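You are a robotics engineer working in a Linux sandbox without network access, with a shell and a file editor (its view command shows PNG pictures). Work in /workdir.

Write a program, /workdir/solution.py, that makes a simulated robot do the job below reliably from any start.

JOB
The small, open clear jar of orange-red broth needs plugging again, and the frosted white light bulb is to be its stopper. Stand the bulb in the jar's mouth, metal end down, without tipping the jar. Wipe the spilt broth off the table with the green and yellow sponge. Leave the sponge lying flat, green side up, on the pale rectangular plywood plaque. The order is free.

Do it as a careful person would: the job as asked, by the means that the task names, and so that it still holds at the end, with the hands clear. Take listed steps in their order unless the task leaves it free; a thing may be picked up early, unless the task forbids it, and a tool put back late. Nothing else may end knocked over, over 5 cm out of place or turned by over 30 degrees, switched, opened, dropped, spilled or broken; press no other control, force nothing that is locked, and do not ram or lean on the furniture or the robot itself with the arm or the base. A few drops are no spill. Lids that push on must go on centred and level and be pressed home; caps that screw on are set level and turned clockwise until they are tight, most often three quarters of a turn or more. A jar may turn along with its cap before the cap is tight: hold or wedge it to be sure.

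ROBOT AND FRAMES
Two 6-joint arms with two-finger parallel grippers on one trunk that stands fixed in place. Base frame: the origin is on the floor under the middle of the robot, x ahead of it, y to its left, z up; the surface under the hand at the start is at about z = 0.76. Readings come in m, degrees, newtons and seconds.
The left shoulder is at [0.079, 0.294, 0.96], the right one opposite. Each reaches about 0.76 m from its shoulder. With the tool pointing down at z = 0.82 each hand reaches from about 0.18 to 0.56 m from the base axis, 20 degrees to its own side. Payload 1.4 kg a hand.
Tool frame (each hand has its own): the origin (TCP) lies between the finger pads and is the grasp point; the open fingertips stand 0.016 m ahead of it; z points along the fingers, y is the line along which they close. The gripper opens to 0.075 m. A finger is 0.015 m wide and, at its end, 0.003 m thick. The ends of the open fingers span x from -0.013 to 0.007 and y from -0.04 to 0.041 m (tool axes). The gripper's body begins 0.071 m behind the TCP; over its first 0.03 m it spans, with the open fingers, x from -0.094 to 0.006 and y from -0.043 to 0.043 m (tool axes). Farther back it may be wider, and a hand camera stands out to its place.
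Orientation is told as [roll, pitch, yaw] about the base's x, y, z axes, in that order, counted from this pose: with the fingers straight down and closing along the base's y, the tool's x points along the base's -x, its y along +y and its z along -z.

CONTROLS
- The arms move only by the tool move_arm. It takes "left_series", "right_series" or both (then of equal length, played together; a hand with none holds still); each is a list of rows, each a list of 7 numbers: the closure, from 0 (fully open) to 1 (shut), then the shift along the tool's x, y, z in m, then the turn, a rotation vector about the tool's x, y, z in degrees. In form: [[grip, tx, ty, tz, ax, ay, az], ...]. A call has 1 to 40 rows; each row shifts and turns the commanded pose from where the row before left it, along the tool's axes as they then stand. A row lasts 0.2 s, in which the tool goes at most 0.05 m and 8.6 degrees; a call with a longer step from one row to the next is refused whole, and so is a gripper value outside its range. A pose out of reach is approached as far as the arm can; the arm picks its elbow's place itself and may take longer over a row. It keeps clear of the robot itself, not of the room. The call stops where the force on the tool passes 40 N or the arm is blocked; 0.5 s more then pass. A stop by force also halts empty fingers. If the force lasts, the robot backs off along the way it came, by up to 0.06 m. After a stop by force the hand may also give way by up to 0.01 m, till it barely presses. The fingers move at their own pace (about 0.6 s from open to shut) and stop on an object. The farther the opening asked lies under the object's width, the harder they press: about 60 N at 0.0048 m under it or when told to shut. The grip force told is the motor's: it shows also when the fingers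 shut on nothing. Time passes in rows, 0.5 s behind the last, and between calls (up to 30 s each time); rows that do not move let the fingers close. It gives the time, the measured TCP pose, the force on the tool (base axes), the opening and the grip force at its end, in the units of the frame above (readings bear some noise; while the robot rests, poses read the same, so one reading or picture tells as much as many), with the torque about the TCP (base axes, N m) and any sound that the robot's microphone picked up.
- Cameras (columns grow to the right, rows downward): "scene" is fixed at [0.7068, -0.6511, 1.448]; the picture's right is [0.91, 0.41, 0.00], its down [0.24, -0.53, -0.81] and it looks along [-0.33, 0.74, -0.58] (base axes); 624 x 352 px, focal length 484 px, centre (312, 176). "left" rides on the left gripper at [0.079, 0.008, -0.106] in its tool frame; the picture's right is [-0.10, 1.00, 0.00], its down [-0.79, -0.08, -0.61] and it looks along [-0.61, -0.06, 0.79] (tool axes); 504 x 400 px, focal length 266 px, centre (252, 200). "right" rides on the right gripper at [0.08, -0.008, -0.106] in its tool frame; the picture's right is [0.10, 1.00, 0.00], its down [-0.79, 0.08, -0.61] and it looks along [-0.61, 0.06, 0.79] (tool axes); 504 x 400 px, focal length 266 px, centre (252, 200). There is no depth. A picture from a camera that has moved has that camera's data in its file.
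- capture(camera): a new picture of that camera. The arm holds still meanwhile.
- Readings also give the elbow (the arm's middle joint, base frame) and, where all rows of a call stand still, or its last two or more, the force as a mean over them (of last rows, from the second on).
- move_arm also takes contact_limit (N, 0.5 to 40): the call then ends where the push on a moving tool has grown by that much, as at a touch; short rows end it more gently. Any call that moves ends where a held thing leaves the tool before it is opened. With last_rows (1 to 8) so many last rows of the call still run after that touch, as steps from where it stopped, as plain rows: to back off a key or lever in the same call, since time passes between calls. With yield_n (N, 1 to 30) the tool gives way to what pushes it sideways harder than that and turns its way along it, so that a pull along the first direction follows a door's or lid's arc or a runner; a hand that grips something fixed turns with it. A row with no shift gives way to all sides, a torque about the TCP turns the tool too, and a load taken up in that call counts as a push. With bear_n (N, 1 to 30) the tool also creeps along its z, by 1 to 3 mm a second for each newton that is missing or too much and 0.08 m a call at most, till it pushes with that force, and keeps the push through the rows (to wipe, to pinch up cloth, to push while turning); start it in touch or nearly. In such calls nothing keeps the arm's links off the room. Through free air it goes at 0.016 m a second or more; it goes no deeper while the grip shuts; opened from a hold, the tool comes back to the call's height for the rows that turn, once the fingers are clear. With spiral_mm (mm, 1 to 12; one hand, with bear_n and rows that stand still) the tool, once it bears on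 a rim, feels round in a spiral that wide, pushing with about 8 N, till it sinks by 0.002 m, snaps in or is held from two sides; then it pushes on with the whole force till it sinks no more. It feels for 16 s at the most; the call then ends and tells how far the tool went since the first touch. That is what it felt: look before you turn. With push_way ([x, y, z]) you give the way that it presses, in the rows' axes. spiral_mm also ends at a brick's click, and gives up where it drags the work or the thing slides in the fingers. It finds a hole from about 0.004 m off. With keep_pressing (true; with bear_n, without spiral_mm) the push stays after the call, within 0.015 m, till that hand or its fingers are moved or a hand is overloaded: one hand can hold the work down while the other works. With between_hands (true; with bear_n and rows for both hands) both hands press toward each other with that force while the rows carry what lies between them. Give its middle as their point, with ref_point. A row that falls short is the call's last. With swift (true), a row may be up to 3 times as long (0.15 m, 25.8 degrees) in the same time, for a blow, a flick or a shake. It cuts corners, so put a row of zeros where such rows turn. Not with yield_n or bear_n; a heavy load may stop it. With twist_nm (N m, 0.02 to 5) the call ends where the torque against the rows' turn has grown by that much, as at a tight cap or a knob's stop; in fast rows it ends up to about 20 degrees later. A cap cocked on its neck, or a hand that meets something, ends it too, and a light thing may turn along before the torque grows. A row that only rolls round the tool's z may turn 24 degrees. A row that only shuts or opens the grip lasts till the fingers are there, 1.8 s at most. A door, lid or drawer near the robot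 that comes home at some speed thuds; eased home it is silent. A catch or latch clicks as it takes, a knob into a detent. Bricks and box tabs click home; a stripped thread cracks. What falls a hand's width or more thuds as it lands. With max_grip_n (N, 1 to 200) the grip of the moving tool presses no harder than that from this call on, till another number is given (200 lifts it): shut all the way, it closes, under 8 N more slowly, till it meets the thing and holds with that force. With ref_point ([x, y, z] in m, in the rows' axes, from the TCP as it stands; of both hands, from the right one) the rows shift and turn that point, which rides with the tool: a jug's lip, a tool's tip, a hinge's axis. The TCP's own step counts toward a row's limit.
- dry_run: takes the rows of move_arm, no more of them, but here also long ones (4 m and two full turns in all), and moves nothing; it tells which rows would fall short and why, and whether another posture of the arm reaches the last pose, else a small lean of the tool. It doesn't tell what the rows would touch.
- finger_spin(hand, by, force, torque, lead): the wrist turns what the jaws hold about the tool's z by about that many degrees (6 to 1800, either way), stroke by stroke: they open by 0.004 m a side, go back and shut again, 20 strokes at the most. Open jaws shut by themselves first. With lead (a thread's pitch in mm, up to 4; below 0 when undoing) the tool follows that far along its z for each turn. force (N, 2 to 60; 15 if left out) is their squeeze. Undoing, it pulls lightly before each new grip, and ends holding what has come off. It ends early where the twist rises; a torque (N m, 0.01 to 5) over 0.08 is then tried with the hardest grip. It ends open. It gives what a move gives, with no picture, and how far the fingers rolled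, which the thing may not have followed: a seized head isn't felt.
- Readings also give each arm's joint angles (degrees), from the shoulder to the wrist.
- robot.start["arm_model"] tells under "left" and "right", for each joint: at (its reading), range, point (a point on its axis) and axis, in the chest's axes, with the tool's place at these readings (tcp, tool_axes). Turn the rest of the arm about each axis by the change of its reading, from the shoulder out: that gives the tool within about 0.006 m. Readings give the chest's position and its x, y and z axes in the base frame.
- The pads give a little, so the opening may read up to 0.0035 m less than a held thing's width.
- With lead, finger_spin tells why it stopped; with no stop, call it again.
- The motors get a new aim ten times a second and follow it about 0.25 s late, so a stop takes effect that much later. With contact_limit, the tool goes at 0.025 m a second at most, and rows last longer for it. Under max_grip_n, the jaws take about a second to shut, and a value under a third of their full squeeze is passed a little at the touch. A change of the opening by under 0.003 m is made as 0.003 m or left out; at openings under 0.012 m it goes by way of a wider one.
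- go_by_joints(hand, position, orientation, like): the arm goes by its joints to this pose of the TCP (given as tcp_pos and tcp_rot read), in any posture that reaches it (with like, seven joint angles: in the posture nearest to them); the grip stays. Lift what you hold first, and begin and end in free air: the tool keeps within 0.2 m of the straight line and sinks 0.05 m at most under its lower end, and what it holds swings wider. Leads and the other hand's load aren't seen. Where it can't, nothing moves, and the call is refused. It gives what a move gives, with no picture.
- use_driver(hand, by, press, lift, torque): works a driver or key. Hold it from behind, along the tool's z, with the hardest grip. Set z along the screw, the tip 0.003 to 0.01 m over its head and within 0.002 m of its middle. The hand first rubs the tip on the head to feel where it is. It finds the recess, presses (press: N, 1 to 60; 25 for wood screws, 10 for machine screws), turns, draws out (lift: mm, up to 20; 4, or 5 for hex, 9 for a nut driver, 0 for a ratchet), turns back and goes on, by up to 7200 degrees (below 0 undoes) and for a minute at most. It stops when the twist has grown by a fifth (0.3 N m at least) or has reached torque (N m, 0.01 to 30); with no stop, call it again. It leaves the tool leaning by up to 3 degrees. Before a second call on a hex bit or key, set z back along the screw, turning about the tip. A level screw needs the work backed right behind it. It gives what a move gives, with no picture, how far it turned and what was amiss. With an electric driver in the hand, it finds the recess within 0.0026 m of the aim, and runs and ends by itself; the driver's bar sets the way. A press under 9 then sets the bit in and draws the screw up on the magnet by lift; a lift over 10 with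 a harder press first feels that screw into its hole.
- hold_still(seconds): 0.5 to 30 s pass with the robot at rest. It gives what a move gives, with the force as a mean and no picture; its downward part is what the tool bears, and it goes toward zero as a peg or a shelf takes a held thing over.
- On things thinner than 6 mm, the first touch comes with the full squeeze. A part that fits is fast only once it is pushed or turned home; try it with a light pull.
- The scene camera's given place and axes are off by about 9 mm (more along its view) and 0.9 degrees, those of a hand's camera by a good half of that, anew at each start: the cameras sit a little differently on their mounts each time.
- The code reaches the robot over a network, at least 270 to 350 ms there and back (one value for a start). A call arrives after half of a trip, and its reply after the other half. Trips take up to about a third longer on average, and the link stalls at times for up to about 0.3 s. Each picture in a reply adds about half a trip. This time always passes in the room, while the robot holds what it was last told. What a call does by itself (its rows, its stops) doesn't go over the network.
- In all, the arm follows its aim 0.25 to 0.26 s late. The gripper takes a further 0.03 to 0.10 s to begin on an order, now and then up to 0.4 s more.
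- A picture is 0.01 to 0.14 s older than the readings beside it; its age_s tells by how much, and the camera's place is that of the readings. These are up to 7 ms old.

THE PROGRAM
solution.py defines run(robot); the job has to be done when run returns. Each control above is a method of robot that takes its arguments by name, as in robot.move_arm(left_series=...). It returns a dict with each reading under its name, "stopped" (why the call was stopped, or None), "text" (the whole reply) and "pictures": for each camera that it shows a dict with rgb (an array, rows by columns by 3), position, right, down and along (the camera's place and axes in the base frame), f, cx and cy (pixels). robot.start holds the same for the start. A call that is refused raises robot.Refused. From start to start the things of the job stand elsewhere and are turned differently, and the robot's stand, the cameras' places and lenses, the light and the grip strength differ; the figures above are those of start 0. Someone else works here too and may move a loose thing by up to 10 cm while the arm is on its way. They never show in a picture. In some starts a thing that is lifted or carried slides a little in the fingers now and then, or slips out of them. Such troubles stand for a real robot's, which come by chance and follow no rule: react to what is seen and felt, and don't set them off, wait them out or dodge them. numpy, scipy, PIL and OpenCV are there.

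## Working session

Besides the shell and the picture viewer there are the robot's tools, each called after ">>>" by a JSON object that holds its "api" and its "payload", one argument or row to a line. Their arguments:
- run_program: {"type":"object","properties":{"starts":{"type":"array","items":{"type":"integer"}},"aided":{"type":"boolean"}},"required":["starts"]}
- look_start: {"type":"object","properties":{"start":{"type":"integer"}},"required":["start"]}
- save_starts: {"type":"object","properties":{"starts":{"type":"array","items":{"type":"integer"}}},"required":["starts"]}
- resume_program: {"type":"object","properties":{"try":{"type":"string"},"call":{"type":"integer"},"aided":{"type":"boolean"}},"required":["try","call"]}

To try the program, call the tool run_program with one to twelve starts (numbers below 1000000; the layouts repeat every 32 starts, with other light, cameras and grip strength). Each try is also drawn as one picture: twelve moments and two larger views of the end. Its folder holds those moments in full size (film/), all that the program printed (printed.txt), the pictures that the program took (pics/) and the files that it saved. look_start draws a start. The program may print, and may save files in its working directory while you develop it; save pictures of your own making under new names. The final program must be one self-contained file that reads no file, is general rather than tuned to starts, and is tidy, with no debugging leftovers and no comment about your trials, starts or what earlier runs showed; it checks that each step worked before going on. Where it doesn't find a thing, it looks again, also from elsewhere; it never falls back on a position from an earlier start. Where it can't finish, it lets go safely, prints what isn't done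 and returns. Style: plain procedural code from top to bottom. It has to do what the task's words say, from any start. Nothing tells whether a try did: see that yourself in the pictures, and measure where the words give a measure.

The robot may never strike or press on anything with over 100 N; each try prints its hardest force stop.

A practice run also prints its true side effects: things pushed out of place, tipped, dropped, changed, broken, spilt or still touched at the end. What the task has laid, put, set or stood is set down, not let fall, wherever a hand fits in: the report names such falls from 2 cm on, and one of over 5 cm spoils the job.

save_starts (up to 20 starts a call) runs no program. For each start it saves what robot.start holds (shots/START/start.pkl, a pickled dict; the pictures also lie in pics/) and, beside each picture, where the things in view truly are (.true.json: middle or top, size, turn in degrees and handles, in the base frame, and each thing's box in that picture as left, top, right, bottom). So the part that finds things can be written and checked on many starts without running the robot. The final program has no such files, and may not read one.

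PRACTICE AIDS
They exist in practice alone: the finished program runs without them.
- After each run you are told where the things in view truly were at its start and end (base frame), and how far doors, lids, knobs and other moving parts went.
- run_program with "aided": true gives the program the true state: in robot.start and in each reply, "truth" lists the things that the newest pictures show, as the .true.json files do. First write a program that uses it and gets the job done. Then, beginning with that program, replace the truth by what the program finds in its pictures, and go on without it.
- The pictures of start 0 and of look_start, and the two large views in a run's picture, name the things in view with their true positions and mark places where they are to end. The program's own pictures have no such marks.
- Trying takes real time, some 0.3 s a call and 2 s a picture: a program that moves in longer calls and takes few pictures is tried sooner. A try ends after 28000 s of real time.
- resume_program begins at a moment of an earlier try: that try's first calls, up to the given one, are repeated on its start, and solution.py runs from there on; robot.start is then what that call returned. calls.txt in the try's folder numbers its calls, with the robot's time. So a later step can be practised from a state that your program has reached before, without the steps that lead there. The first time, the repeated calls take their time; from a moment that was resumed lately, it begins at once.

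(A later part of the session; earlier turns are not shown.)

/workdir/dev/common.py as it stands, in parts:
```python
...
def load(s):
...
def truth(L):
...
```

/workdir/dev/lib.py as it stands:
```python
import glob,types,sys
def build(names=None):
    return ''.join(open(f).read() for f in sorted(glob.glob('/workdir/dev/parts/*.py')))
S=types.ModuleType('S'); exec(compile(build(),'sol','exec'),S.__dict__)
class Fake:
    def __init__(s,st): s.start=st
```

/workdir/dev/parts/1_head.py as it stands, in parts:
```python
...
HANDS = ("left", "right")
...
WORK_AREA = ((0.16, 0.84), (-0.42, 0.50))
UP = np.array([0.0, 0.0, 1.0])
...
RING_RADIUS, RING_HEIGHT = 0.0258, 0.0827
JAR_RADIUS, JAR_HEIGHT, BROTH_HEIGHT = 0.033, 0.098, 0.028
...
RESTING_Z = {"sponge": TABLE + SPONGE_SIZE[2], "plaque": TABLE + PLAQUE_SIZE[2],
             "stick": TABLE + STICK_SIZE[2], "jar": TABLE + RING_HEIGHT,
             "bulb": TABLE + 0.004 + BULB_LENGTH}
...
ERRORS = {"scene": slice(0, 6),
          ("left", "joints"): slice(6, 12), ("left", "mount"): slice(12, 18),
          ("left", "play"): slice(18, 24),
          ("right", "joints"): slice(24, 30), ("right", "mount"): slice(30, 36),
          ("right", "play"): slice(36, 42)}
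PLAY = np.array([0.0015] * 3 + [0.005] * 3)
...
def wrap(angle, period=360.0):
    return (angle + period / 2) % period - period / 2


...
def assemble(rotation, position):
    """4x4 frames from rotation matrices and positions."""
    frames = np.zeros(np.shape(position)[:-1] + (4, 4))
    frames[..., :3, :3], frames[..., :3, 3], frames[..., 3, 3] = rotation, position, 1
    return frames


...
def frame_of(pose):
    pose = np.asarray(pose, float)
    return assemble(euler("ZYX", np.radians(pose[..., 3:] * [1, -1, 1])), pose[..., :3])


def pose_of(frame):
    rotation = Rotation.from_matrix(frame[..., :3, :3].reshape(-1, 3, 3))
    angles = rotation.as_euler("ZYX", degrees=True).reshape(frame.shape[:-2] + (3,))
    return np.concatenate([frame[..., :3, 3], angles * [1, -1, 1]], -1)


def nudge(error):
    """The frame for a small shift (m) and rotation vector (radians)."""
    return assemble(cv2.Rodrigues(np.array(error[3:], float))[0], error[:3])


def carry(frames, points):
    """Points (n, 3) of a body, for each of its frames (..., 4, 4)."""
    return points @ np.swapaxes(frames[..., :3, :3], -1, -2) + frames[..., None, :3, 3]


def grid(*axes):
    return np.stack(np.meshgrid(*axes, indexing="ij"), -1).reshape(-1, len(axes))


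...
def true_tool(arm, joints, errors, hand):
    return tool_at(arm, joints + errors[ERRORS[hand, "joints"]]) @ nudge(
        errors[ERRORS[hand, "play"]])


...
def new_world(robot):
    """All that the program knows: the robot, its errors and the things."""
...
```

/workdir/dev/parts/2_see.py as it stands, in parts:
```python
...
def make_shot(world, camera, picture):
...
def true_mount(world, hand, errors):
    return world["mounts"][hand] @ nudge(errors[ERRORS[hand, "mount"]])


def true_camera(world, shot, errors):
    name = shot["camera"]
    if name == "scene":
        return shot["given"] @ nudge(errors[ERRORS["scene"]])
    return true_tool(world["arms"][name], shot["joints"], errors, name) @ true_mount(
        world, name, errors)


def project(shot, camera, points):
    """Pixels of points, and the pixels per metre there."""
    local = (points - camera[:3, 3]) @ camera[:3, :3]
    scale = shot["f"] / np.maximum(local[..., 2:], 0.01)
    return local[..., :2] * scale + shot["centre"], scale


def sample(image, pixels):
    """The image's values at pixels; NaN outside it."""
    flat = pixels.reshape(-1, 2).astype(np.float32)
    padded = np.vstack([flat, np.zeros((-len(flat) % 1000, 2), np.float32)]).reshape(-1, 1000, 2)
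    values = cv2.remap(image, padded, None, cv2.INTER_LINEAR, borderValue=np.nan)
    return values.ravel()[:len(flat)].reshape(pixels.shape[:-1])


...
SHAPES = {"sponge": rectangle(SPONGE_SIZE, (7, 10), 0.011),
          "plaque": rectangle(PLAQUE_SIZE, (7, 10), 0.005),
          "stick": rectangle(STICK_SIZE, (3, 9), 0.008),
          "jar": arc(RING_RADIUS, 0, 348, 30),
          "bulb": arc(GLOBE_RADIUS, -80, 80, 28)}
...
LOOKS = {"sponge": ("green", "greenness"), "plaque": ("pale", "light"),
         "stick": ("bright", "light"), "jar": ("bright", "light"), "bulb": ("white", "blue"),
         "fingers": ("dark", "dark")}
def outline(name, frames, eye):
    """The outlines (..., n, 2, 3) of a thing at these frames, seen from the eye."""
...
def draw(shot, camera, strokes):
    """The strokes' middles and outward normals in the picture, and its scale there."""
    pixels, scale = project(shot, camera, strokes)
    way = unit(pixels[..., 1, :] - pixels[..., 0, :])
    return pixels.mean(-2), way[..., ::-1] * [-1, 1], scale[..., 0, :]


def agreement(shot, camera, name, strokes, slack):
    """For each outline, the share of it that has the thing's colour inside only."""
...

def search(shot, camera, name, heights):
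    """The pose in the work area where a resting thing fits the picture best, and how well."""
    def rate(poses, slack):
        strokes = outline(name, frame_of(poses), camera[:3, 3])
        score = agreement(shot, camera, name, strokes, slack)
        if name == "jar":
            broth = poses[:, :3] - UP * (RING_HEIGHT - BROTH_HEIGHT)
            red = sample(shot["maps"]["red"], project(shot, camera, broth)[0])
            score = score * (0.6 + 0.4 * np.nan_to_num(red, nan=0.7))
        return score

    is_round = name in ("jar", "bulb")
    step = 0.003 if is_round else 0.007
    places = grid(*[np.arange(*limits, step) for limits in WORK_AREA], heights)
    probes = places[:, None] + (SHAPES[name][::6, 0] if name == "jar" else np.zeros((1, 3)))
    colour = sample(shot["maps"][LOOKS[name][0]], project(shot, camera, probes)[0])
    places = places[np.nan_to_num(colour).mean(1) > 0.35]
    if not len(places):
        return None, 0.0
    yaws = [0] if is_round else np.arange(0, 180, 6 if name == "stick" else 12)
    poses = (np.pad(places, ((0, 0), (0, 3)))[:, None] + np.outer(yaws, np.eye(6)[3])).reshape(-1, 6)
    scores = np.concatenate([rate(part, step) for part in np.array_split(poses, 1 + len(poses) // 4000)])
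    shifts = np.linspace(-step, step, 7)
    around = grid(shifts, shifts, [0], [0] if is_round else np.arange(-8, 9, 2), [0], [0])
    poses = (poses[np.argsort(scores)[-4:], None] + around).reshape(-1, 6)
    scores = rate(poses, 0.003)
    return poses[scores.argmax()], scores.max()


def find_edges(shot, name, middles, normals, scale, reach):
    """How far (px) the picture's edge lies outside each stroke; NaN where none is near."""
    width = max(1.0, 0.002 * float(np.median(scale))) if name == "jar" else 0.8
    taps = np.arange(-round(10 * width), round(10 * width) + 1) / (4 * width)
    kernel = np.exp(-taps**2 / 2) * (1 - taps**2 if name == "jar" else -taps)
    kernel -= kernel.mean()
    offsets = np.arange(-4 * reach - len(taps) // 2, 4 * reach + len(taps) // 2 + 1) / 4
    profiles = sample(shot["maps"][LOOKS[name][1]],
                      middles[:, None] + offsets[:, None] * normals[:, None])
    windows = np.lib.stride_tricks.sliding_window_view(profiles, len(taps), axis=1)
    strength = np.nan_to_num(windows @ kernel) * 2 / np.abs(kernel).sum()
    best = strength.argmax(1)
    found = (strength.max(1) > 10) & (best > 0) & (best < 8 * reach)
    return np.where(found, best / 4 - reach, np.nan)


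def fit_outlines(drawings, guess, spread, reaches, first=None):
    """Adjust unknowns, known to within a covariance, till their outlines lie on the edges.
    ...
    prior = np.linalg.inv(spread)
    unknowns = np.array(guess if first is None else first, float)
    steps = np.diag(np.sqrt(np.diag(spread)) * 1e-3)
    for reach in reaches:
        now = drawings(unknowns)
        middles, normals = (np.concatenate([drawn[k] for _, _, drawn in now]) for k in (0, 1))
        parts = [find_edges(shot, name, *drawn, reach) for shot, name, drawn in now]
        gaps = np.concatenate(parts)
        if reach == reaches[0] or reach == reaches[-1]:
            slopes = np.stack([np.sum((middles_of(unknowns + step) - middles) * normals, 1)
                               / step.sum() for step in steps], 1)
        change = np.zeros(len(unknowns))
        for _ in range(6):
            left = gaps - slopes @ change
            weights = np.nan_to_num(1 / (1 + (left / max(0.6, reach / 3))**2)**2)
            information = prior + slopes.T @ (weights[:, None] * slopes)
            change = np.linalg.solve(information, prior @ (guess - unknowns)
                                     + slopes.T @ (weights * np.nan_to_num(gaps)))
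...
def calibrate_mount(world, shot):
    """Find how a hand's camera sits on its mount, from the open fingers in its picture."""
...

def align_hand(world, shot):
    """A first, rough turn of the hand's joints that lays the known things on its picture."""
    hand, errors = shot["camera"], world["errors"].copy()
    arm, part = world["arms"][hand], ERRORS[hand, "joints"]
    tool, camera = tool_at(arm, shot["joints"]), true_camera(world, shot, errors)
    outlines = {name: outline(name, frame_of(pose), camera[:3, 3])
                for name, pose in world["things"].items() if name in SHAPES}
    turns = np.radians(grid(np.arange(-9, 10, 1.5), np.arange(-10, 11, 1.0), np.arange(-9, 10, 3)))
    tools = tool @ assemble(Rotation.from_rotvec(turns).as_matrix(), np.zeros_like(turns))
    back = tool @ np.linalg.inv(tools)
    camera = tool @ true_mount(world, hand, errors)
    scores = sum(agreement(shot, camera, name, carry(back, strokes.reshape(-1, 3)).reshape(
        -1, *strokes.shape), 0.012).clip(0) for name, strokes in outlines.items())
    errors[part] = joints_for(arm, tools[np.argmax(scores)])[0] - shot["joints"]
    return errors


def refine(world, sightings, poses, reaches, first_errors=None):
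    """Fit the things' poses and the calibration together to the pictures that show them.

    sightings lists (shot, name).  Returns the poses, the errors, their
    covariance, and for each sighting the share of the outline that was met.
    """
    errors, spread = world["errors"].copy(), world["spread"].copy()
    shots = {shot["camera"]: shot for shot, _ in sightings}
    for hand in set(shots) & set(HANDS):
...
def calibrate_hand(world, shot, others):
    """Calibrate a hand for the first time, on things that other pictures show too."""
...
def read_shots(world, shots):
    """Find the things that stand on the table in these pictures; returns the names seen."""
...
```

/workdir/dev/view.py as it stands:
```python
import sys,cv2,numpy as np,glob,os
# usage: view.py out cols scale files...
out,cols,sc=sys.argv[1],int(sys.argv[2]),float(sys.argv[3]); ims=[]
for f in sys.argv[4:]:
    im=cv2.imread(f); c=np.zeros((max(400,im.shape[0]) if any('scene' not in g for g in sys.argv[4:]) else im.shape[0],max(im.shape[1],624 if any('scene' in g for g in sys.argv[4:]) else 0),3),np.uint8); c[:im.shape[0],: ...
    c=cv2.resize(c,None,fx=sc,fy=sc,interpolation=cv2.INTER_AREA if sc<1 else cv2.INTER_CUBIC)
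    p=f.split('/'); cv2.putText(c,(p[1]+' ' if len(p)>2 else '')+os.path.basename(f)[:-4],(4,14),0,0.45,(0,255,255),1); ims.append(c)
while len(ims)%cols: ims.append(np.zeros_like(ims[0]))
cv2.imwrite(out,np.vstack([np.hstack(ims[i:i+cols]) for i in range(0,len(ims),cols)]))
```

View /workdir/dev/m0.png

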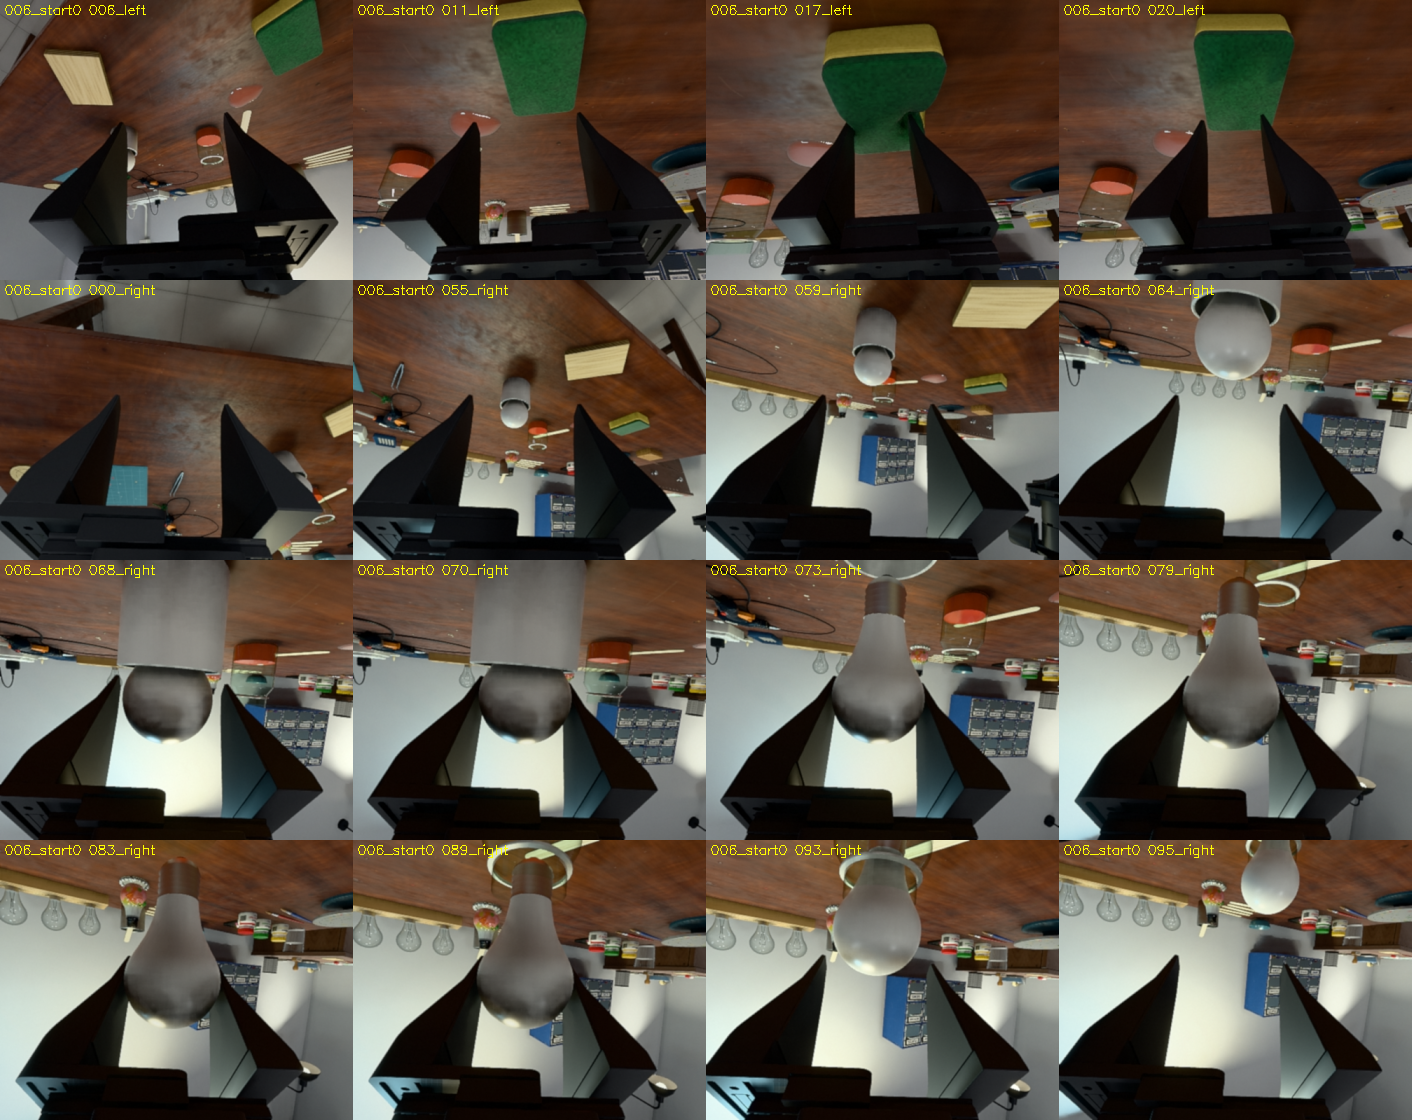

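```bash
cd /workdir/dev; cat >> common.py <<'EOF'
import glob,os
def pic(f):
    j=json.load(open(f[:-4]+'.json')); p={k:(np.array(v) if isinstance(v,list) else v) for k,v in j.items()}
    p['rgb']=cv2.imread(f)[...,::-1].copy(); return p
EOF
cat ../runs/006_start0/pics/011_left.json; echo; ls ../runs/006_start0/pics | grep png | head -12 | tr '\n' ' '
```

```text
{"position": [0.3741, 0.2227, 0.919], "right": [0.0182, 0.9994, 0.0289], "down": [0.4643, -0.0341, 0.885], "along": [0.8856, -0.0027, -0.4646], "f": 266.4, "cx": 252.0, "cy": 200.0, "age_s": 0.027}
000_left.png 000_right.png 000_scene.png 002_left.png 005_scene.png 006_left.png 010_scene.png 011_left.png 017_left.png 020_left.png 023_left.png 027_left.png 
```

```bash
cd /workdir/dev; cat > t10.py <<'EOF'
from common import *
from lib import *
st,T,B=load(0); D='../runs/006_start0/pics/'
w=S.new_world(Fake(st))
for h in S.HANDS: S.calibrate_mount(w,S.make_shot(w,h,st['pictures'][h]))
def sh(n): return S.make_shot(w,n.split('_')[1],pic(D+n+'.png'))
def err(names): return ' '.join(f"{n[:3]}({(w['things'][n][0]-T[n][0])*1e3:.0f},{(w['things'][n][1]-T[n][1])*1e3:.0f},{S.wrap(w['things'][n][3]-T[n][3],180):.0f})" for n in sorted(names))
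def show(shot,out):
    im=cv2.resize(pic(D+shot['n']+'.png')['rgb'][...,::-1],None,fx=2,fy=2); cam=S.true_camera(w,shot,w['errors'])
    for n,p in w['things'].items():
        m=S.draw(shot,cam,S.outline(n,S.frame_of(p),cam[:3,3]))[0]
        for u in m: cv2.circle(im,tuple(int(x) for x in np.clip(u*2+.5,-99,9999)),2,(0,255,255),-1)
    return im
sc=sh('000_scene'); S.read_shots(w,[sc]); print(err(w['things']))
ims=[]
s=sh('002_left'); s['n']='002_left'; print(S.calibrate_hand(w,s,[sc]),err(w['things']),np.degrees(w['errors'][6:12])); ims.append(show(s,0))
for a,b in (('005_scene','006_left'),('010_scene','011_left')):
    A,Bb=sh(a),sh(b); Bb['n']=b
    print('search',S.search(Bb,S.true_camera(w,Bb,w['errors']),'sponge',[.792]))
    S.read_shots(w,[A,Bb]); print(Bb['shows'],err(w['things']),np.degrees(w['errors'][6:12]),w['errors'][:6]); ims.append(show(Bb,0))
cv2.imwrite('m0.png',cv2.resize(np.hstack(ims),None,fx=.65,fy=.65,interpolation=cv2.INTER_AREA))
EOF
python t10.py
```

```text
bul(6,-10,-90) jar(6,-13,-81) pla(8,-10,-0) spo(10,-14,-0) sti(6,-14,-0)
True bul(2,-9,-90) jar(2,-12,-81) pla(3,-9,-0) spo(3,-12,0) sti(2,-12,-0) [ 0.4386  5.0773 -3.9221  3.0413  0.2273 -0.121 ]
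search (array([0.4913, 0.2263, 0.792 , 6.    , 0.    , 0.    ]), np.float32(0.99976015))
['sponge', 'plaque', 'jar'] bul(1,-9,-90) jar(1,-12,-81) pla(2,-8,-0) spo(2,-11,-1) sti(-0,-12,-0) [ 0.7852  5.0559 -3.6429  2.8462  0.4702  0.3283] [-0.0008  0.0016  0.0015  0.0056 -0.0048  0.0018]
search (array([0.475 , 0.2403, 0.792 , 4.    , 0.    , 0.    ]), np.float32(0.5993041))
[] bul(1,-9,-90) jar(1,-12,-81) pla(2,-8,-0) spo(3,-12,-1) sti(-1,-12,-0) [ 0.7895  5.0475 -3.6166  2.8215  0.4774  0.3451] [-0.0009  0.0016  0.0018  0.0056 -0.0048  0.002 ]
```

View /workdir/dev/m0.png

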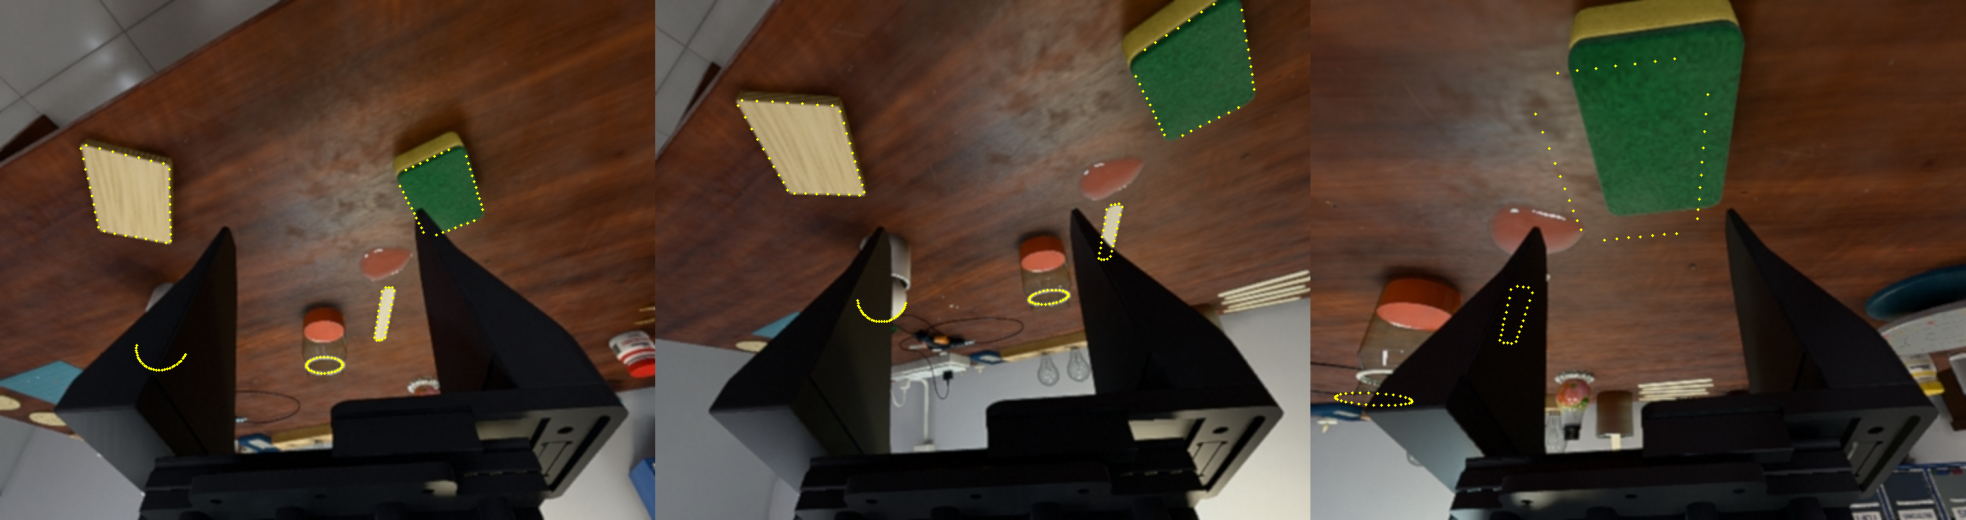

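```bash
cd /workdir/dev; cat ../runs/006_start0/calls.txt | head -14 | tr '\n' ';'; echo; for f in ../runs/005_start0/pics/009_left ../runs/005_start0/pics/013_left ../runs/006_start0/pics/011_left ../runs/006_start0/pics/017_left ../runs/006_start0/pics/020_left; do cat $f.json; echo; done; python view.py m0.png 3 1 ../runs/005_start0/pics/009_left.png ../runs/005_start0/pics/013_left.png ../runs/006_start0/pics/011_left.png
```

```text
1 3.3 s move_arm;2 3.6 s capture;3 6.0 s move_arm;4 6.3 s capture;5 6.9 s capture;6 10.9 s move_arm;7 12.1 s move_arm;8 12.4 s capture;9 12.9 s capture;10 16.5 s move_arm;11 17.7 s move_arm;12 19.0 s move_arm;13 21.1 s move_arm;14 21.5 s capture;
{"position": [0.3504, 0.2213, 0.9718], "right": [0.0357, 0.9992, 0.0182], "down": [0.4585, -0.0326, 0.8881], "along": [0.888, -0.0233, -0.4593], "f": 266.4, "cx": 252.0, "cy": 200.0, "age_s": 0.027}
{"position": [0.3716, 0.2362, 0.9073], "right": [0.0067, 0.9996, 0.029], "down": [0.4757, -0.0287, 0.8791], "along": [0.8795, 0.0079, -0.4757], "f": 266.4, "cx": 252.0, "cy": 200.0, "age_s": 0.033}
{"position": [0.3741, 0.2227, 0.919], "right": [0.0182, 0.9994, 0.0289], "down": [0.4643, -0.0341, 0.885], "along": [0.8856, -0.0027, -0.4646], "f": 266.4, "cx": 252.0, "cy": 200.0, "age_s": 0.027}
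{"position": [0.3785, 0.2248, 0.8695], "right": [0.0162, 0.9992, 0.0375], "down": [0.4616, -0.0407, 0.8862], "along": [0.887, 0.003, -0.4619], "f": 266.4, "cx": 252.0, "cy": 200.0, "age_s": 0.049}
{"position": [0.3688, 0.2236, 0.9071], "right": [0.0215, 0.9994, 0.026], "down": [0.5055, -0.0333, 0.8622], "along": [0.8626, -0.0054, -0.5059], "f": 266.4, "cx": 252.0, "cy": 200.0, "age_s": 0.049}
```

View /workdir/dev/m0.png

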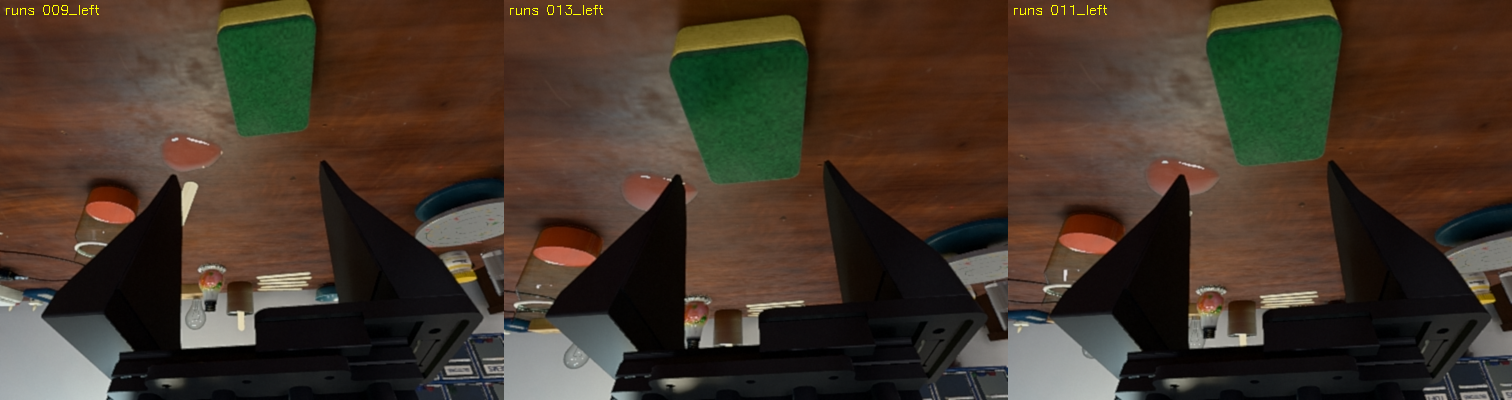

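```bash
cd /workdir/dev; cat > t11.py <<'EOF'
from common import *
from lib import *
import sys
from scipy.optimize import least_squares
def truefit(w,shot,T,names,first=None):
    P={n:np.array([T[n][0],T[n][1],S.RESTING_Z[n],T[n][3],0,0]) for n in names}
    g=shot['given']@np.linalg.inv(w['mounts'][shot['camera']]); M=S.true_mount(w,shot['camera'],w['errors'])
    def cam(e): return g@S.nudge(e)@M
    # coarse random search
    rng=np.random.default_rng(0); best=np.zeros(6); out={n:S.outline(n,S.frame_of(P[n]),shot['given'][:3,3]) for n in names}
    c0=cam(best)
    for sig,sl,N in ((1,.012,6000),(.4,.006,3000),(.15,.003,2000)):
        E=best+rng.normal(size=(N,6))*sig*np.array([.008]*3+[.06]*3); E[0]=best
        F=g@S.assemble(Rotation.from_rotvec(E[:,3:]).as_matrix(),E[:,:3]); back=g@np.linalg.inv(F)
        sc=sum(S.agreement(shot,c0,n,S.carry(back,o.reshape(-1,3)).reshape(-1,*o.shape),sl).clip(0) for n,o in out.items()); best=E[sc.argmax()]
    def dr(e):
        c=cam(e); return [(shot,n,S.draw(shot,c,S.outline(n,S.frame_of(P[n]),c[:3,3]))) for n in names]
    e,C,sh=S.fit_outlines(dr,np.zeros(6),np.diag(np.square([.02]*3+[.1]*3)),(10,8,6,4,3,2,2),best)
    F=g@S.nudge(e); 
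    return (F[:3,3]-g[:3,3])*1e3,np.degrees(Rotation.from_matrix(F[:3,:3]@g[:3,:3].T).as_rotvec()),np.round(sh,1),S.pose_of(g@S.POINTING_DOWN)
if __name__=='__main__':
    st,T,B=load(0); w=S.new_world(Fake(st))
    for h in S.HANDS: S.calibrate_mount(w,S.make_shot(w,h,st['pictures'][h]))
    for f in ['006_start0/pics/000','006_start0/pics/002','006_start0/pics/006','005_start0/pics/009','005_start0/pics/013','006_start0/pics/011','006_start0/pics/020']:
        s=S.make_shot(w,'left',pic('../runs/'+f+'_left.png')); r=truefit(w,s,T,['sponge','plaque','jar','stick'])
        print(f,r[0].round(0),r[1].round(1),r[2],r[3].round(2))
EOF
python t11.py
```

```text
006_start0/pics/000 [ 2.  5. -1.] [1.3 3.8 1. ] [0.7 0.6 0.  1. ] [ 0.34  0.2   0.96 -0.    0.5  -0.5 ]
006_start0/pics/002 [ 1.  7. -5.] [1.9 4.1 1.1] [0.7 1.  1.  1. ] [  0.33   0.17   0.98 -19.26  14.6   -0.29]
006_start0/pics/006 [  2.   9. -11.] [2.3 3.9 0.9] [0.5 1.  1.  0.6] [  0.35   0.12   0.96 -31.08  29.12   0.42]
005_start0/pics/009 [  2.   5. -12.] [0.1 3.7 0.1] [1.  0.  0.5 0.6] [ 0.47  0.22  0.91  3.71 24.93 -1.53]
005_start0/pics/013 [  3.   5. -10.] [-1.7  3.2  1.1] [0.8 0.  0.2 0. ] [ 0.49  0.24  0.84  5.07 23.92 -0.74]
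006_start0/pics/011 [  2.   4. -10.] [0.2 3.8 0.2] [1.  0.  0.4 0. ] [ 0.49  0.22  0.86  4.43 24.64 -0.82]
006_start0/pics/020 [ 11.   7. -11.] [ 1.   3.4 -0.5] [0.2 0.  0.7 0. ] [ 0.48  0.22  0.84  4.27 21.93 -0.72]
```

```bash
cd /workdir/dev; cat >> t10.py <<'EOF'
for n in ('000_left','002_left','006_left','011_left'):
    s=sh(n); g=s['given']@np.linalg.inv(w['mounts']['left']); F=S.true_tool(w['arms']['left'],s['joints'],w['errors'],'left')
    print(n,np.degrees(s['joints']).round(1),(F[:3,3]-g[:3,3])*1e3,np.degrees(Rotation.from_matrix(F[:3,:3]@g[:3,:3].T).as_rotvec()))
print(w['errors'][12:24], np.degrees(np.sqrt(np.diag(w['spread'])[6:12])))
EOF
python t10.py | tail -5; cat t5.py | head -40
```

```text
000_left [-17.2  14.7  79.5  85.2   0.3 -17.2] [  4.5608   2.2431 -10.0993] [0.7473 4.2911 0.442 ]
002_left [-25.8   2.1  87.8  75.6  -1.3  -6.3] [ 5.9435  1.125  -9.5114] [1.4866 4.0989 0.331 ]
006_left [-31.5  -1.2  99.   53.1  -0.6  -0.4] [  6.4915   0.9522 -12.6187] [2.0036 3.8576 0.2446]
011_left [-11.   28.5  84.7  42.8  -5.6 -14.1] [  0.4578   5.4302 -22.192 ] [0.4633 4.3516 0.2716]
[0.0012 0.0006 0.0016 0.0027 0.0024 0.0072 0.0001 0.0005 0.0007 0.0003 0.0015 0.0003] [0.6375 0.8524 1.0595 0.6648 0.4718 0.8654]
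from efit import *
DOWN=np.diag([-1.,1,-1])
def axes(model,q):
    R=np.eye(3); t=np.zeros(3); P=[];A=[]
    for j in (0,1,3,4,5,6):
        p=np.array(model['point'][j])+[0,0,.96]; a=np.array(model['axis'][j]); P.append(R@p+t); A.append(R@a)
        Q=Rotation.from_rotvec(a*np.radians(q[j]-model['at'][j])).as_matrix(); t=t+R@(p-Q@p); R=R@Q
    return np.array(P),np.array(A)
if __name__=='__main__':
  out=[]
  for s in (2,4,8,10,17,19):
    L=pickle.load(open(f'../runs/004_start{s}/log.pkl','rb')); T=truth(L[0][1]['truth']); 
    for k,r in L: T.update(truth(r.get('truth',[])))
    xt={}
    for i,(k,r) in enumerate(L):
        if k!='cap': last=r; continue
        (h,p),=r['pictures'].items()
        if h=='scene': continue
        C=np.stack([p['right'],p['down'],p['along']],1)
        x0=coarse(p,T) if h not in xt else np.r_[C@xt[h][:3],C@xt[h][3:]]
        x,M,info=fitcam(p,T,x0,reaches=(12,8,5,3,2),prior=(.1,.03))
        good=len(info)>=3 and max(v[1] for v in info.values())<.6
        if good: xt[h]=np.r_[C.T@x[:3],C.T@x[3:]]
        out.append(dict(s=s,h=h,i=i,x=x,M=M,p={a:b for a,b in p.items() if a!='rgb'},r={a:b for a,b in last.items() if a!='pictures'},model=L[0][1]['arm_model'][h],good=good,info=info))
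    print(s,[(o['h'][0],int(o['good'])) for o in out if o['s']==s])
  pickle.dump(out,open('cal.pkl','wb'))
```

```bash
cd /workdir/dev; python - <<'EOF'
p='parts/2_see.py'; s=open(p).read()
a=s.index('def search('); b=s.index('def find_edges(')
s=s[:a]+'''def rate_poses(shot, camera, name, poses, slack):
    """How well a thing at each of these poses fits the picture, from 0 to 1."""
    score = agreement(shot, camera, name, outline(name, frame_of(poses), camera[:3, 3]), slack)
    if name == "jar":
        broth = poses[:, :3] - UP * (RING_HEIGHT - BROTH_HEIGHT)
        red = sample(shot["maps"]["red"], project(shot, camera, broth)[0])
        score = score * (0.6 + 0.4 * np.nan_to_num(red, nan=0.7))
    return score


def search(shot, camera, name, heights, expected):
    """Where in the work area a resting thing is in the picture, and how sure that is.

    A thing that is partly hidden is believed only near its expected pose.
    """
    def rate(poses, slack):
        near = 0 if expected is None else np.linalg.norm((poses - expected)[:, :3], axis=1) < 0.02
        return rate_poses(shot, camera, name, poses, slack) + 0.3 * near

    is_round = name in ("jar", "bulb")
    step = 0.003 if is_round else 0.007
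    places = grid(*[np.arange(*limits, step) for limits in WORK_AREA], heights)
    probes = places[:, None] + (SHAPES[name][::6, 0] if name == "jar" else np.zeros((1, 3)))
    colour = sample(shot["maps"][LOOKS[name][0]], project(shot, camera, probes)[0])
    places = np.pad(places[np.nan_to_num(colour).mean(1) > 0.35], ((0, 0), (0, 3)))
    if not len(places):
        return None, 0.0
    yaws = [0] if is_round else np.arange(0, 180, 6 if name == "stick" else 12)
    poses = (places[:, None] + np.outer(yaws, np.eye(6)[3])).reshape(-1, 6)
    scores = np.concatenate([rate(part, step) for part in np.array_split(poses, 1 + len(poses) // 4000)])
    shifts = np.linspace(-step, step, 7)
    around = grid(shifts, shifts, [0], [0] if is_round else np.arange(-8, 9, 2), [0], [0])
    poses = (poses[np.argsort(scores)[-4:], None] + around).reshape(-1, 6)
    scores = rate(poses, 0.003)
    return poses[scores.argmax()], scores.max()


def home_in(rate, spread):
    """The unknowns that rate best, sought by ever finer random tries round zero."""
    chance, best = np.random.default_rng(0), np.zeros((1, len(spread)))
    for size, slack in ((1.0, 0.012), (0.5, 0.008), (0.25, 0.005), (0.12, 0.003)):
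        tries = best[:, None] + size * np.array(spread) * chance.normal(
            size=(len(best), 2400 // len(best), len(spread)))
        tries = np.vstack([best, *tries])
        best = tries[np.argsort(rate(tries, slack) - 0.01 * np.sum((tries / spread)**2, 1))[-12:]]
    return best[-1]


'''+s[b:]
a=s.index('def align_hand('); b=s.index('def refine(')
s=s[:a]+'''def align(world, shot, poses):
    """The play in a hand's joints that lays things at these poses on its picture."""
    hand, errors = shot["camera"], world["errors"]
    tool = true_tool(world["arms"][hand], shot["joints"], errors, hand)
    camera = true_camera(world, shot, errors)
    outlines = {name: outline(name, frame_of(pose), camera[:3, 3]) for name, pose in poses.items()}

    def rate(plays, slack):
        back = tool @ np.linalg.inv(tool @ assemble(
            Rotation.from_rotvec(plays[:, 3:]).as_matrix(), plays[:, :3]))
        return sum(agreement(shot, camera, name, carry(back, strokes.reshape(-1, 3)).reshape(
            -1, *strokes.shape), slack).clip(0)**2 for name, strokes in outlines.items())

    return home_in(rate, [0.008] * 3 + [0.015 if hand in world["aligned"] else 0.06] * 3)


'''+s[b:]
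a=s.index('def refine('); 
s=s[:a]+'''def refine(world, sightings, poses, first_errors):
    """Fit the things' poses and the calibration together to the pictures that show them.

    sightings lists (shot, name).  Returns the poses, the errors, their
    covariance, and for each sighting the share of the outline that was met.
    """
    shots = {shot["camera"]: shot for shot, _ in sightings}
    names = sorted({name for _, name in sightings})
    count = len(world["errors"])

    def poses_in(unknowns):
        shifts = unknowns[count:].reshape(-1, 4)
        return {name: poses[name] + np.append(shift, [0, 0]) for name, shift in zip(names, shifts)}

    def drawings(unknowns):
        cameras = {name: true_camera(world, shot, unknowns) for name, shot in shots.items()}
        frames = dict(zip(names, frame_of(list(poses_in(unknowns).values()))))
        return [(shot, name, draw(shot, cameras[shot["camera"]], outline(
            name, frames[name], cameras[shot["camera"]][:3, 3]))) for shot, name in sightings]

    loose = []
    for name in names:
        resting = abs(poses[name][2] - RESTING_Z[name]) < 0.003
        loose += [0.03, 0.03, 0.0004 if resting else 0.002, 6.0]
    unknowns, spread, shares = fit_outlines(
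        drawings, np.pad(world["errors"], (0, len(loose))),
        block_diag(world["spread"], np.diag(np.square(loose))),
        (8, 6, 4, 3, 2, 2), np.pad(first_errors, (0, len(loose))))
    return poses_in(unknowns), unknowns[:count], spread[:count, :count], shares


def read_shots(world, shots):
    """Find the things that stand in these pictures: the scene's first, then a hand's.

    Each shot gets the names of what it shows; all of them are returned.
    """
    held = [thing["name"] for thing in world["held"].values() if thing]
    names = [name for name in SHAPES if name not in held]
    expected = {name: world["things"][name] for name in names if name in world["things"]}
    errors, finds, sightings = world["errors"].copy(), {}, []
    for shot in shots:
        shot["shows"] = set()
        if shot["camera"] in HANDS:
            play = ERRORS[shot["camera"], "play"]
            world["errors"][play], world["spread"][play, :], world["spread"][:, play] = 0, 0, 0
            world["spread"][play, play] = np.diag(PLAY**2)
            errors[play] = align(world, shot, expected) if expected else 0
        camera = true_camera(world, shot, errors)
        for name in names:
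            pose, score = search(shot, camera, name, world["heights"][name], expected.get(name))
            if score < 0.72:
                continue
            if name in finds and np.linalg.norm((pose - expected[name])[:3]) > 0.02:
                if score < finds[name]:
                    continue
                sightings = [sighting for sighting in sightings if sighting[1] != name]
            sightings.append((shot, name))
            expected[name], finds[name] = pose, score
    while sightings:
        poses, fitted, spread, shares = refine(world, sightings, expected, errors)
        if min(shares) >= 0.4:
            world["things"].update(poses)
            world["errors"], world["spread"] = fitted, spread
            break
        del sightings[int(np.argmin(shares))]
    for shot, name in sightings:
        shot["shows"].add(name)
    if len(shots) > 1 and len(shots[0]["shows"] & shots[1]["shows"]) > 1:
        world["aligned"].add(shots[1]["camera"])
    return {name for _, name in sightings}
'''
s=s.replace('''        if reach == reaches[0] or reach == reaches[-1]:
            slopes''','''        if reach != 3:
            slopes''')
open(p,'w').write(s)
EOF
cat > t9.py <<'EOF'
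from common import *
from lib import *
import time,sys
CAL={(o['s'],o['i']):o for o in pickle.load(open('cal.pkl','rb'))}
def err(w,T,names): return ' '.join(f"{n[:2]}({(w['things'][n][0]-T[n][0])*1e3:.0f},{(w['things'][n][1]-T[n][1])*1e3:.0f})" if n in T else n[:2]+'?' for n in sorted(names))
for s in map(int,sys.argv[1:]):
    L=pickle.load(open(f'../runs/004_start{s}/log.pkl','rb')); st=L[0][1]; T={}
    for k,r in L: T.update(truth(r.get('truth',[])))
    w=S.new_world(Fake(st))
    for h in S.HANDS: S.calibrate_mount(w,S.make_shot(w,h,st['pictures'][h]))
    sc=S.make_shot(w,'scene',st['pictures']['scene']); n=S.read_shots(w,[sc]); print(s,'scene',err(w,T,n))
    for i,(k,r) in enumerate(L):
        if k!='cap': continue
        (h,p),=r['pictures'].items()
        if h=='scene' or i not in (2,12,14,6,28,44,36,50): continue
        t0=time.time(); sh=S.make_shot(w,h,p)
        n=S.read_shots(w,[sc,sh]); o=CAL[s,i]; cam=S.true_camera(w,sh,w['errors'])
        d=Rotation.from_matrix(cam[:3,:3]@(Rotation.from_rotvec(o['x'][:3]).as_matrix()@sh['given'][:3,:3]).T).as_rotvec()
        print('  ',i,h[0],len(sc['shows']),err(w,T,sh['shows']),np.degrees(d).round(1) if o['good'] else '',((cam[:3,3]-sh['given'][:3,3]-o['x'][3:])*1e3).round(0) if o['good'] else '','%.1fs'%(time.time()-t0))
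EOF
(python t9.py 2 4 8 > o1.txt &  python t9.py 10 17 19 > o2.txt; wait); cat o1.txt o2.txt
```

```text
2 scene bu(12,-3) ja(9,-5) pl(12,-7) sp(14,-9) st(9,-6)
   2 l 5 pl(7,-12) sp(6,-14) [-0.2 -3.8 -0.1] [-12. -12. -13.] 2.4s
   6 l 5 sp(6,-12)   2.3s
   12 l 5 bu(2,-7) ja(-1,-8) pl(0,-10) sp(-1,-12) [-0.1 -0.5  0.5] [ -2. -13.  -4.] 2.7s
   14 l 5 bu(2,-7) ja(-1,-8) pl(-0,-10) [-0.7 -1.   0.7] [ -4. -12.  -9.] 2.2s
   28 r 5 bu(1,-6) ja(-1,-7) pl(-0,-9) sp(-0,-11) st(-3,-8) [-0.5 -0.1  0. ] [ 1. -4.  1.] 2.3s
   36 r 5 bu(1,-3) ja(-0,-5) pl(1,-6) sp(1,-9) st(-1,-6)   2.7s
   44 r 5 ja(1,-5) pl(1,-6) sp(2,-8) st(-1,-6) [-0.4  0.1  0.1] [ 3. -3.  1.] 2.4s
   50 r 5 bu(1,-2) ja(-0,-5) pl(1,-6) sp(1,-8) st(-1,-6) [-0.4 -0.  -0.1] [ 0. -2.  2.] 2.5s
4 scene bu(5,13) ja(5,14) pl(6,11) sp(5,12) st(4,16)
   2 l 5 bu(2,7) pl(3,4) sp(1,3) st(-0,7) [0.4 0.1 0.7] [ 1. -2.  1.] 2.6s
   6 l 5 sp(-1,4)   2.2s
   12 l 5 ja(-2,6) pl(1,4) sp(-1,3) st(-4,6) [-0.  -0.   0.6] [-2.  1. -2.] 2.2s
   14 l 5 ja(-2,6) pl(1,4) sp(-1,2) st(-4,5) [-0.2 -0.2  0.4] [-1.  1. -3.] 2.2s
   28 r 5 bu(-1,4) ja(-3,3) pl(-0,2) sp(-2,1) st(-4,3) [-0.1  0.1  0.5] [ 2.  2. -0.] 2.5s
   36 r 5 bu(1,3) ja(-1,3) pl(2,1) sp(0,-0) st(-3,3) [ 0.  -0.   0.7] [ 6.  1. -2.] 3.0s
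   44 r 5 bu(2,3) ja(0,3) sp(1,-1) st(-2,3) [0.1 0.2 0.8] [ 6.  1. -2.] 2.1s
   50 r 5 bu(2,2) pl(3,-1) sp(0,-2) st(-3,2) [-0.2  0.1  0.8] [8. 2. 0.] 3.1s
8 scene bu(5,5) ja(6,3) pl(9,5) sp(13,3)
   2 l 4 bu(-0,1) pl(1,1) sp(4,-1)   2.2s
   6 l 4 pl(1,1) sp(4,-1) [-0.1  0.1 -0.7] [ 6.  4. -0.] 1.8s
   12 l 4 bu(0,-0) ja(-0,-1) pl(1,-1) sp(2,-3) [ 0.1  0.4 -0.3] [ 4. -1.  1.] 2.1s
   14 l 4 bu(0,-1) ja(-1,-1) pl(1,-2) [-0.1 -0.1 -0. ] [ 1. -2. -2.] 2.0s
   28 r 4 bu(-1,-0) ja(-1,-1) pl(-0,-1) sp(-0,-3) [-0.2 -0.1 -0.1] [-1.  1. -0.] 2.3s
   36 r 4 bu(-2,-2) ja(-3,-3) pl(-2,-3) sp(-2,-5) st(-3,-2) [-0.  -0.   0.2] [-1. -3. -0.] 2.9s
   44 r 4 ja(-2,-3) sp(-1,-7) st(-2,-2) [-0.1 -0.2  0.1] [-1. -1. -2.] 2.0s
   50 r 4 bu(-3,-4) ja(-4,-4) pl(-3,-5) sp(-2,-6) st(-4,-4) [-0.  -0.   0.3] [-1. -4.  0.] 2.8s
10 scene bu(3,2) ja(5,-1) pl(5,2) sp(7,2) st(6,-2)
   2 l 5 bu(-1,1) pl(-0,2) sp(1,1) st(-1,-2) [-0.1 -0.  -0.5] [ 2.  3. -2.] 2.7s
   6 l 5 ja(1,-1) pl(1,2) sp(2,1) st(1,-2) [-0.1  0.  -0.7] [ 5.  3. -1.] 2.4s
   12 l 5 ja(-0,-1) pl(1,2) sp(1,0) st(-1,-3) [-0.  -0.1 -0.5] [ 4.  0. -2.] 2.6s
   14 l 5 bu(-0,1) ja(0,-1) pl(1,2) sp(3,0) st(0,-3) [-0.1 -0.1 -0.7] [ 5.  1. -2.] 2.3s
   28 r 5 bu(0,0) ja(1,-2) pl(1,1) sp(2,-1) [-0.2 -0.1 -0.5] [-0.  4. -0.] 2.4s
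   36 r 5 bu(1,-0) ja(1,-2) pl(2,1) sp(3,-1) st(1,-4) [-0.2  0.  -0.3] [1. 3. 0.] 2.6s
   44 r 5 bu(1,-1) ja(2,-3) sp(4,-2) st(2,-5) [-0.   0.  -0.2] [ 4.  0. -1.] 2.6s
   50 r 5 bu(1,-2) ja(1,-4) pl(2,-1) sp(3,-3) st(0,-5) [-0.3  0.1 -0.2] [1. 1. 1.] 2.8s
17 scene bu(5,-11) ja(4,-14) pl(6,-13) sp(6,-15) st(4,-17)
   2 l 5 bu(2,-3) pl(3,-3) sp(2,-4) st(1,-6) [-0.4 -0.1 -0.2] [ 4. -2. -3.] 2.2s
   6 l 5 pl(4,-3) sp(3,-4) st(1,-5) [-0.1 -0.2 -0.1] [ 4. -5. -3.] 1.8s
   12 l 5 bu(3,-1) ja(2,-4) pl(5,-2) sp(4,-4) st(3,-5) [-0.  -0.  -0.2] [ 6. -4. -2.] 2.0s
   14 l 5 bu(4,-1) ja(3,-4) st(4,-5) [0.2 0.1 0. ] [ 6. -6. -0.] 1.9s
   28 r 5 bu(3,-1) ja(2,-4) pl(5,-1) sp(4,-3) [-0.2  0.2 -0.2] [6. 1. 0.] 2.5s
   36 r 5 bu(1,-2) pl(3,-2) sp(2,-3) st(1,-6) [-0.1  0.1 -0.2] [ 2. -1.  1.] 2.4s
   44 r 5 bu(1,-1) ja(-0,-4) sp(3,-4) st(1,-6) [-0.4 -0.  -0.6] [0. 1. 0.] 1.8s
   50 r 5 bu(-0,-3) ja(-1,-6) pl(2,-3) sp(1,-4) st(-0,-7) [-0.1  0.1 -0.1] [ 1. -1. -0.] 2.3s
19 scene bu(1,1) ja(1,4) pl(0,3) st(2,6)
   2 l 5 ja(0,5) pl(1,4) sp(-1,4) st(-0,5) [-0.2  0.   0.2] [0. 5. 0.] 2.7s
   6 l 5 bu(1,4) sp(-1,2) [ 0.1 -0.6  0.4] [-2.  1. -3.] 2.3s
   12 l 4 ja(0,4) pl(2,3) st(-6,-13) [-0.5 -0.1  0. ] [ 2.  4. -4.] 2.1s
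   14 l 4 bu(-22,-6) ja(1,4) pl(3,3) st(1,3) [-0.3 -0.1  0.1] [ 2.  4. -2.] 2.7s
   28 r 5 bu(-0,2) pl(1,2) sp(0,-0) [-0.1  0.5  0.1] [4. 3. 1.] 2.1s
   36 r 5 bu(4,3) ja(2,3) pl(5,1) sp(1,0) st(2,3) [ 0.1 -0.   0.8] [10.  0. -2.] 2.6s
   44 r 5 bu(6,3) ja(4,4) sp(2,0) st(3,4) [-0.   0.2  0.6] [ 9.  2. -0.] 2.0s
   50 r 5 bu(6,3) pl(7,1) sp(3,-1) st(3,3) [-0.1  0.1  0.7] [12.  3. -0.] 2.7s
```

```bash
cd /workdir/dev; python - <<'EOF'
from common import *
from lib import *
st,T,B=load(0); w=S.new_world(Fake(st)); print(np.degrees(w['arms']['left']['limits']).T,w['arms']['left']['base'])
for s in (0,1,2,3,4,5): 
    st,T,B=load(s); print([np.round(st[h+'_tcp_pos'],2) for h in S.HANDS],[np.round(st[h+'_tcp_rot'],0) for h in S.HANDS],st['chest position'])
# bulb profile from a held picture
im=cv2.imread('../runs/006_start0/pics/073_right.png'); im2=cv2.imread('../runs/006_start0/pics/074_scene.png'); im3=cv2.imread('../runs/006_start0/pics/080_scene.png');im4=cv2.imread('../runs/006_start0/pics/096_scene.png')
a=cv2.resize(im[0:290,150:360],None,fx=2.4,fy=2.4,interpolation=cv2.INTER_CUBIC)
o=[a]+[cv2.resize(i[120:352,x:x+130],None,fx=3,fy=3,interpolation=cv2.INTER_CUBIC) for i,x in ((im2,280),(im3,350),(im4,390))]
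cv2.imwrite('m0.png',np.hstack(o))
EOF
```

```text
[[-160.5     -88.0175  -11.7521  -74.236   -88.     -118.    ]
 [ 160.5     117.9825  161.2479  101.764    88.      118.    ]] [0.0601 0.3002 0.9599]
[array([0.34, 0.2 , 0.96]), array([ 0.27, -0.45,  0.95])] [array([-0., -0.,  0.]), array([-0.,  0., -0.])] [0.0001, 0.0002, 0.9599]
[array([0.3 , 0.15, 1.02]), array([ 0.27, -0.45,  0.99])] [array([-0.,  0., -0.]), array([-1.,  0., -0.])] [-0.0001, 0.0001, 0.9601]
[array([0.35, 0.18, 0.95]), array([ 0.33, -0.51,  0.96])] [array([ 0., -0., -0.]), array([-1., -0., -0.])] [0.0, 0.0002, 0.9602]
[array([0.29, 0.17, 1.01]), array([ 0.28, -0.44,  0.95])] [array([ 0., -0., -0.]), array([-0.,  1., -0.])] [-0.0, 0.0, 0.9599]
[array([0.37, 0.19, 0.96]), array([ 0.33, -0.52,  0.96])] [array([-1., -0., -0.]), array([-1.,  0., -0.])] [-0.0001, -0.0, 0.9601]
[array([0.36, 0.17, 0.96]), array([ 0.27, -0.45,  0.99])] [array([ 0., -0., -0.]), array([-1.,  0., -0.])] [0.0, 0.0001, 0.9599][ WARN:0@0.243] global loadsave.cpp:275 findDecoder imread_('../runs/006_start0/pics/096_scene.png'): can't open/read file: check file path/integrity
Traceback (most recent call last):
  File "<stdin>", line 9, in <module>
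TypeError: 'NoneType' object is not subscriptable
```

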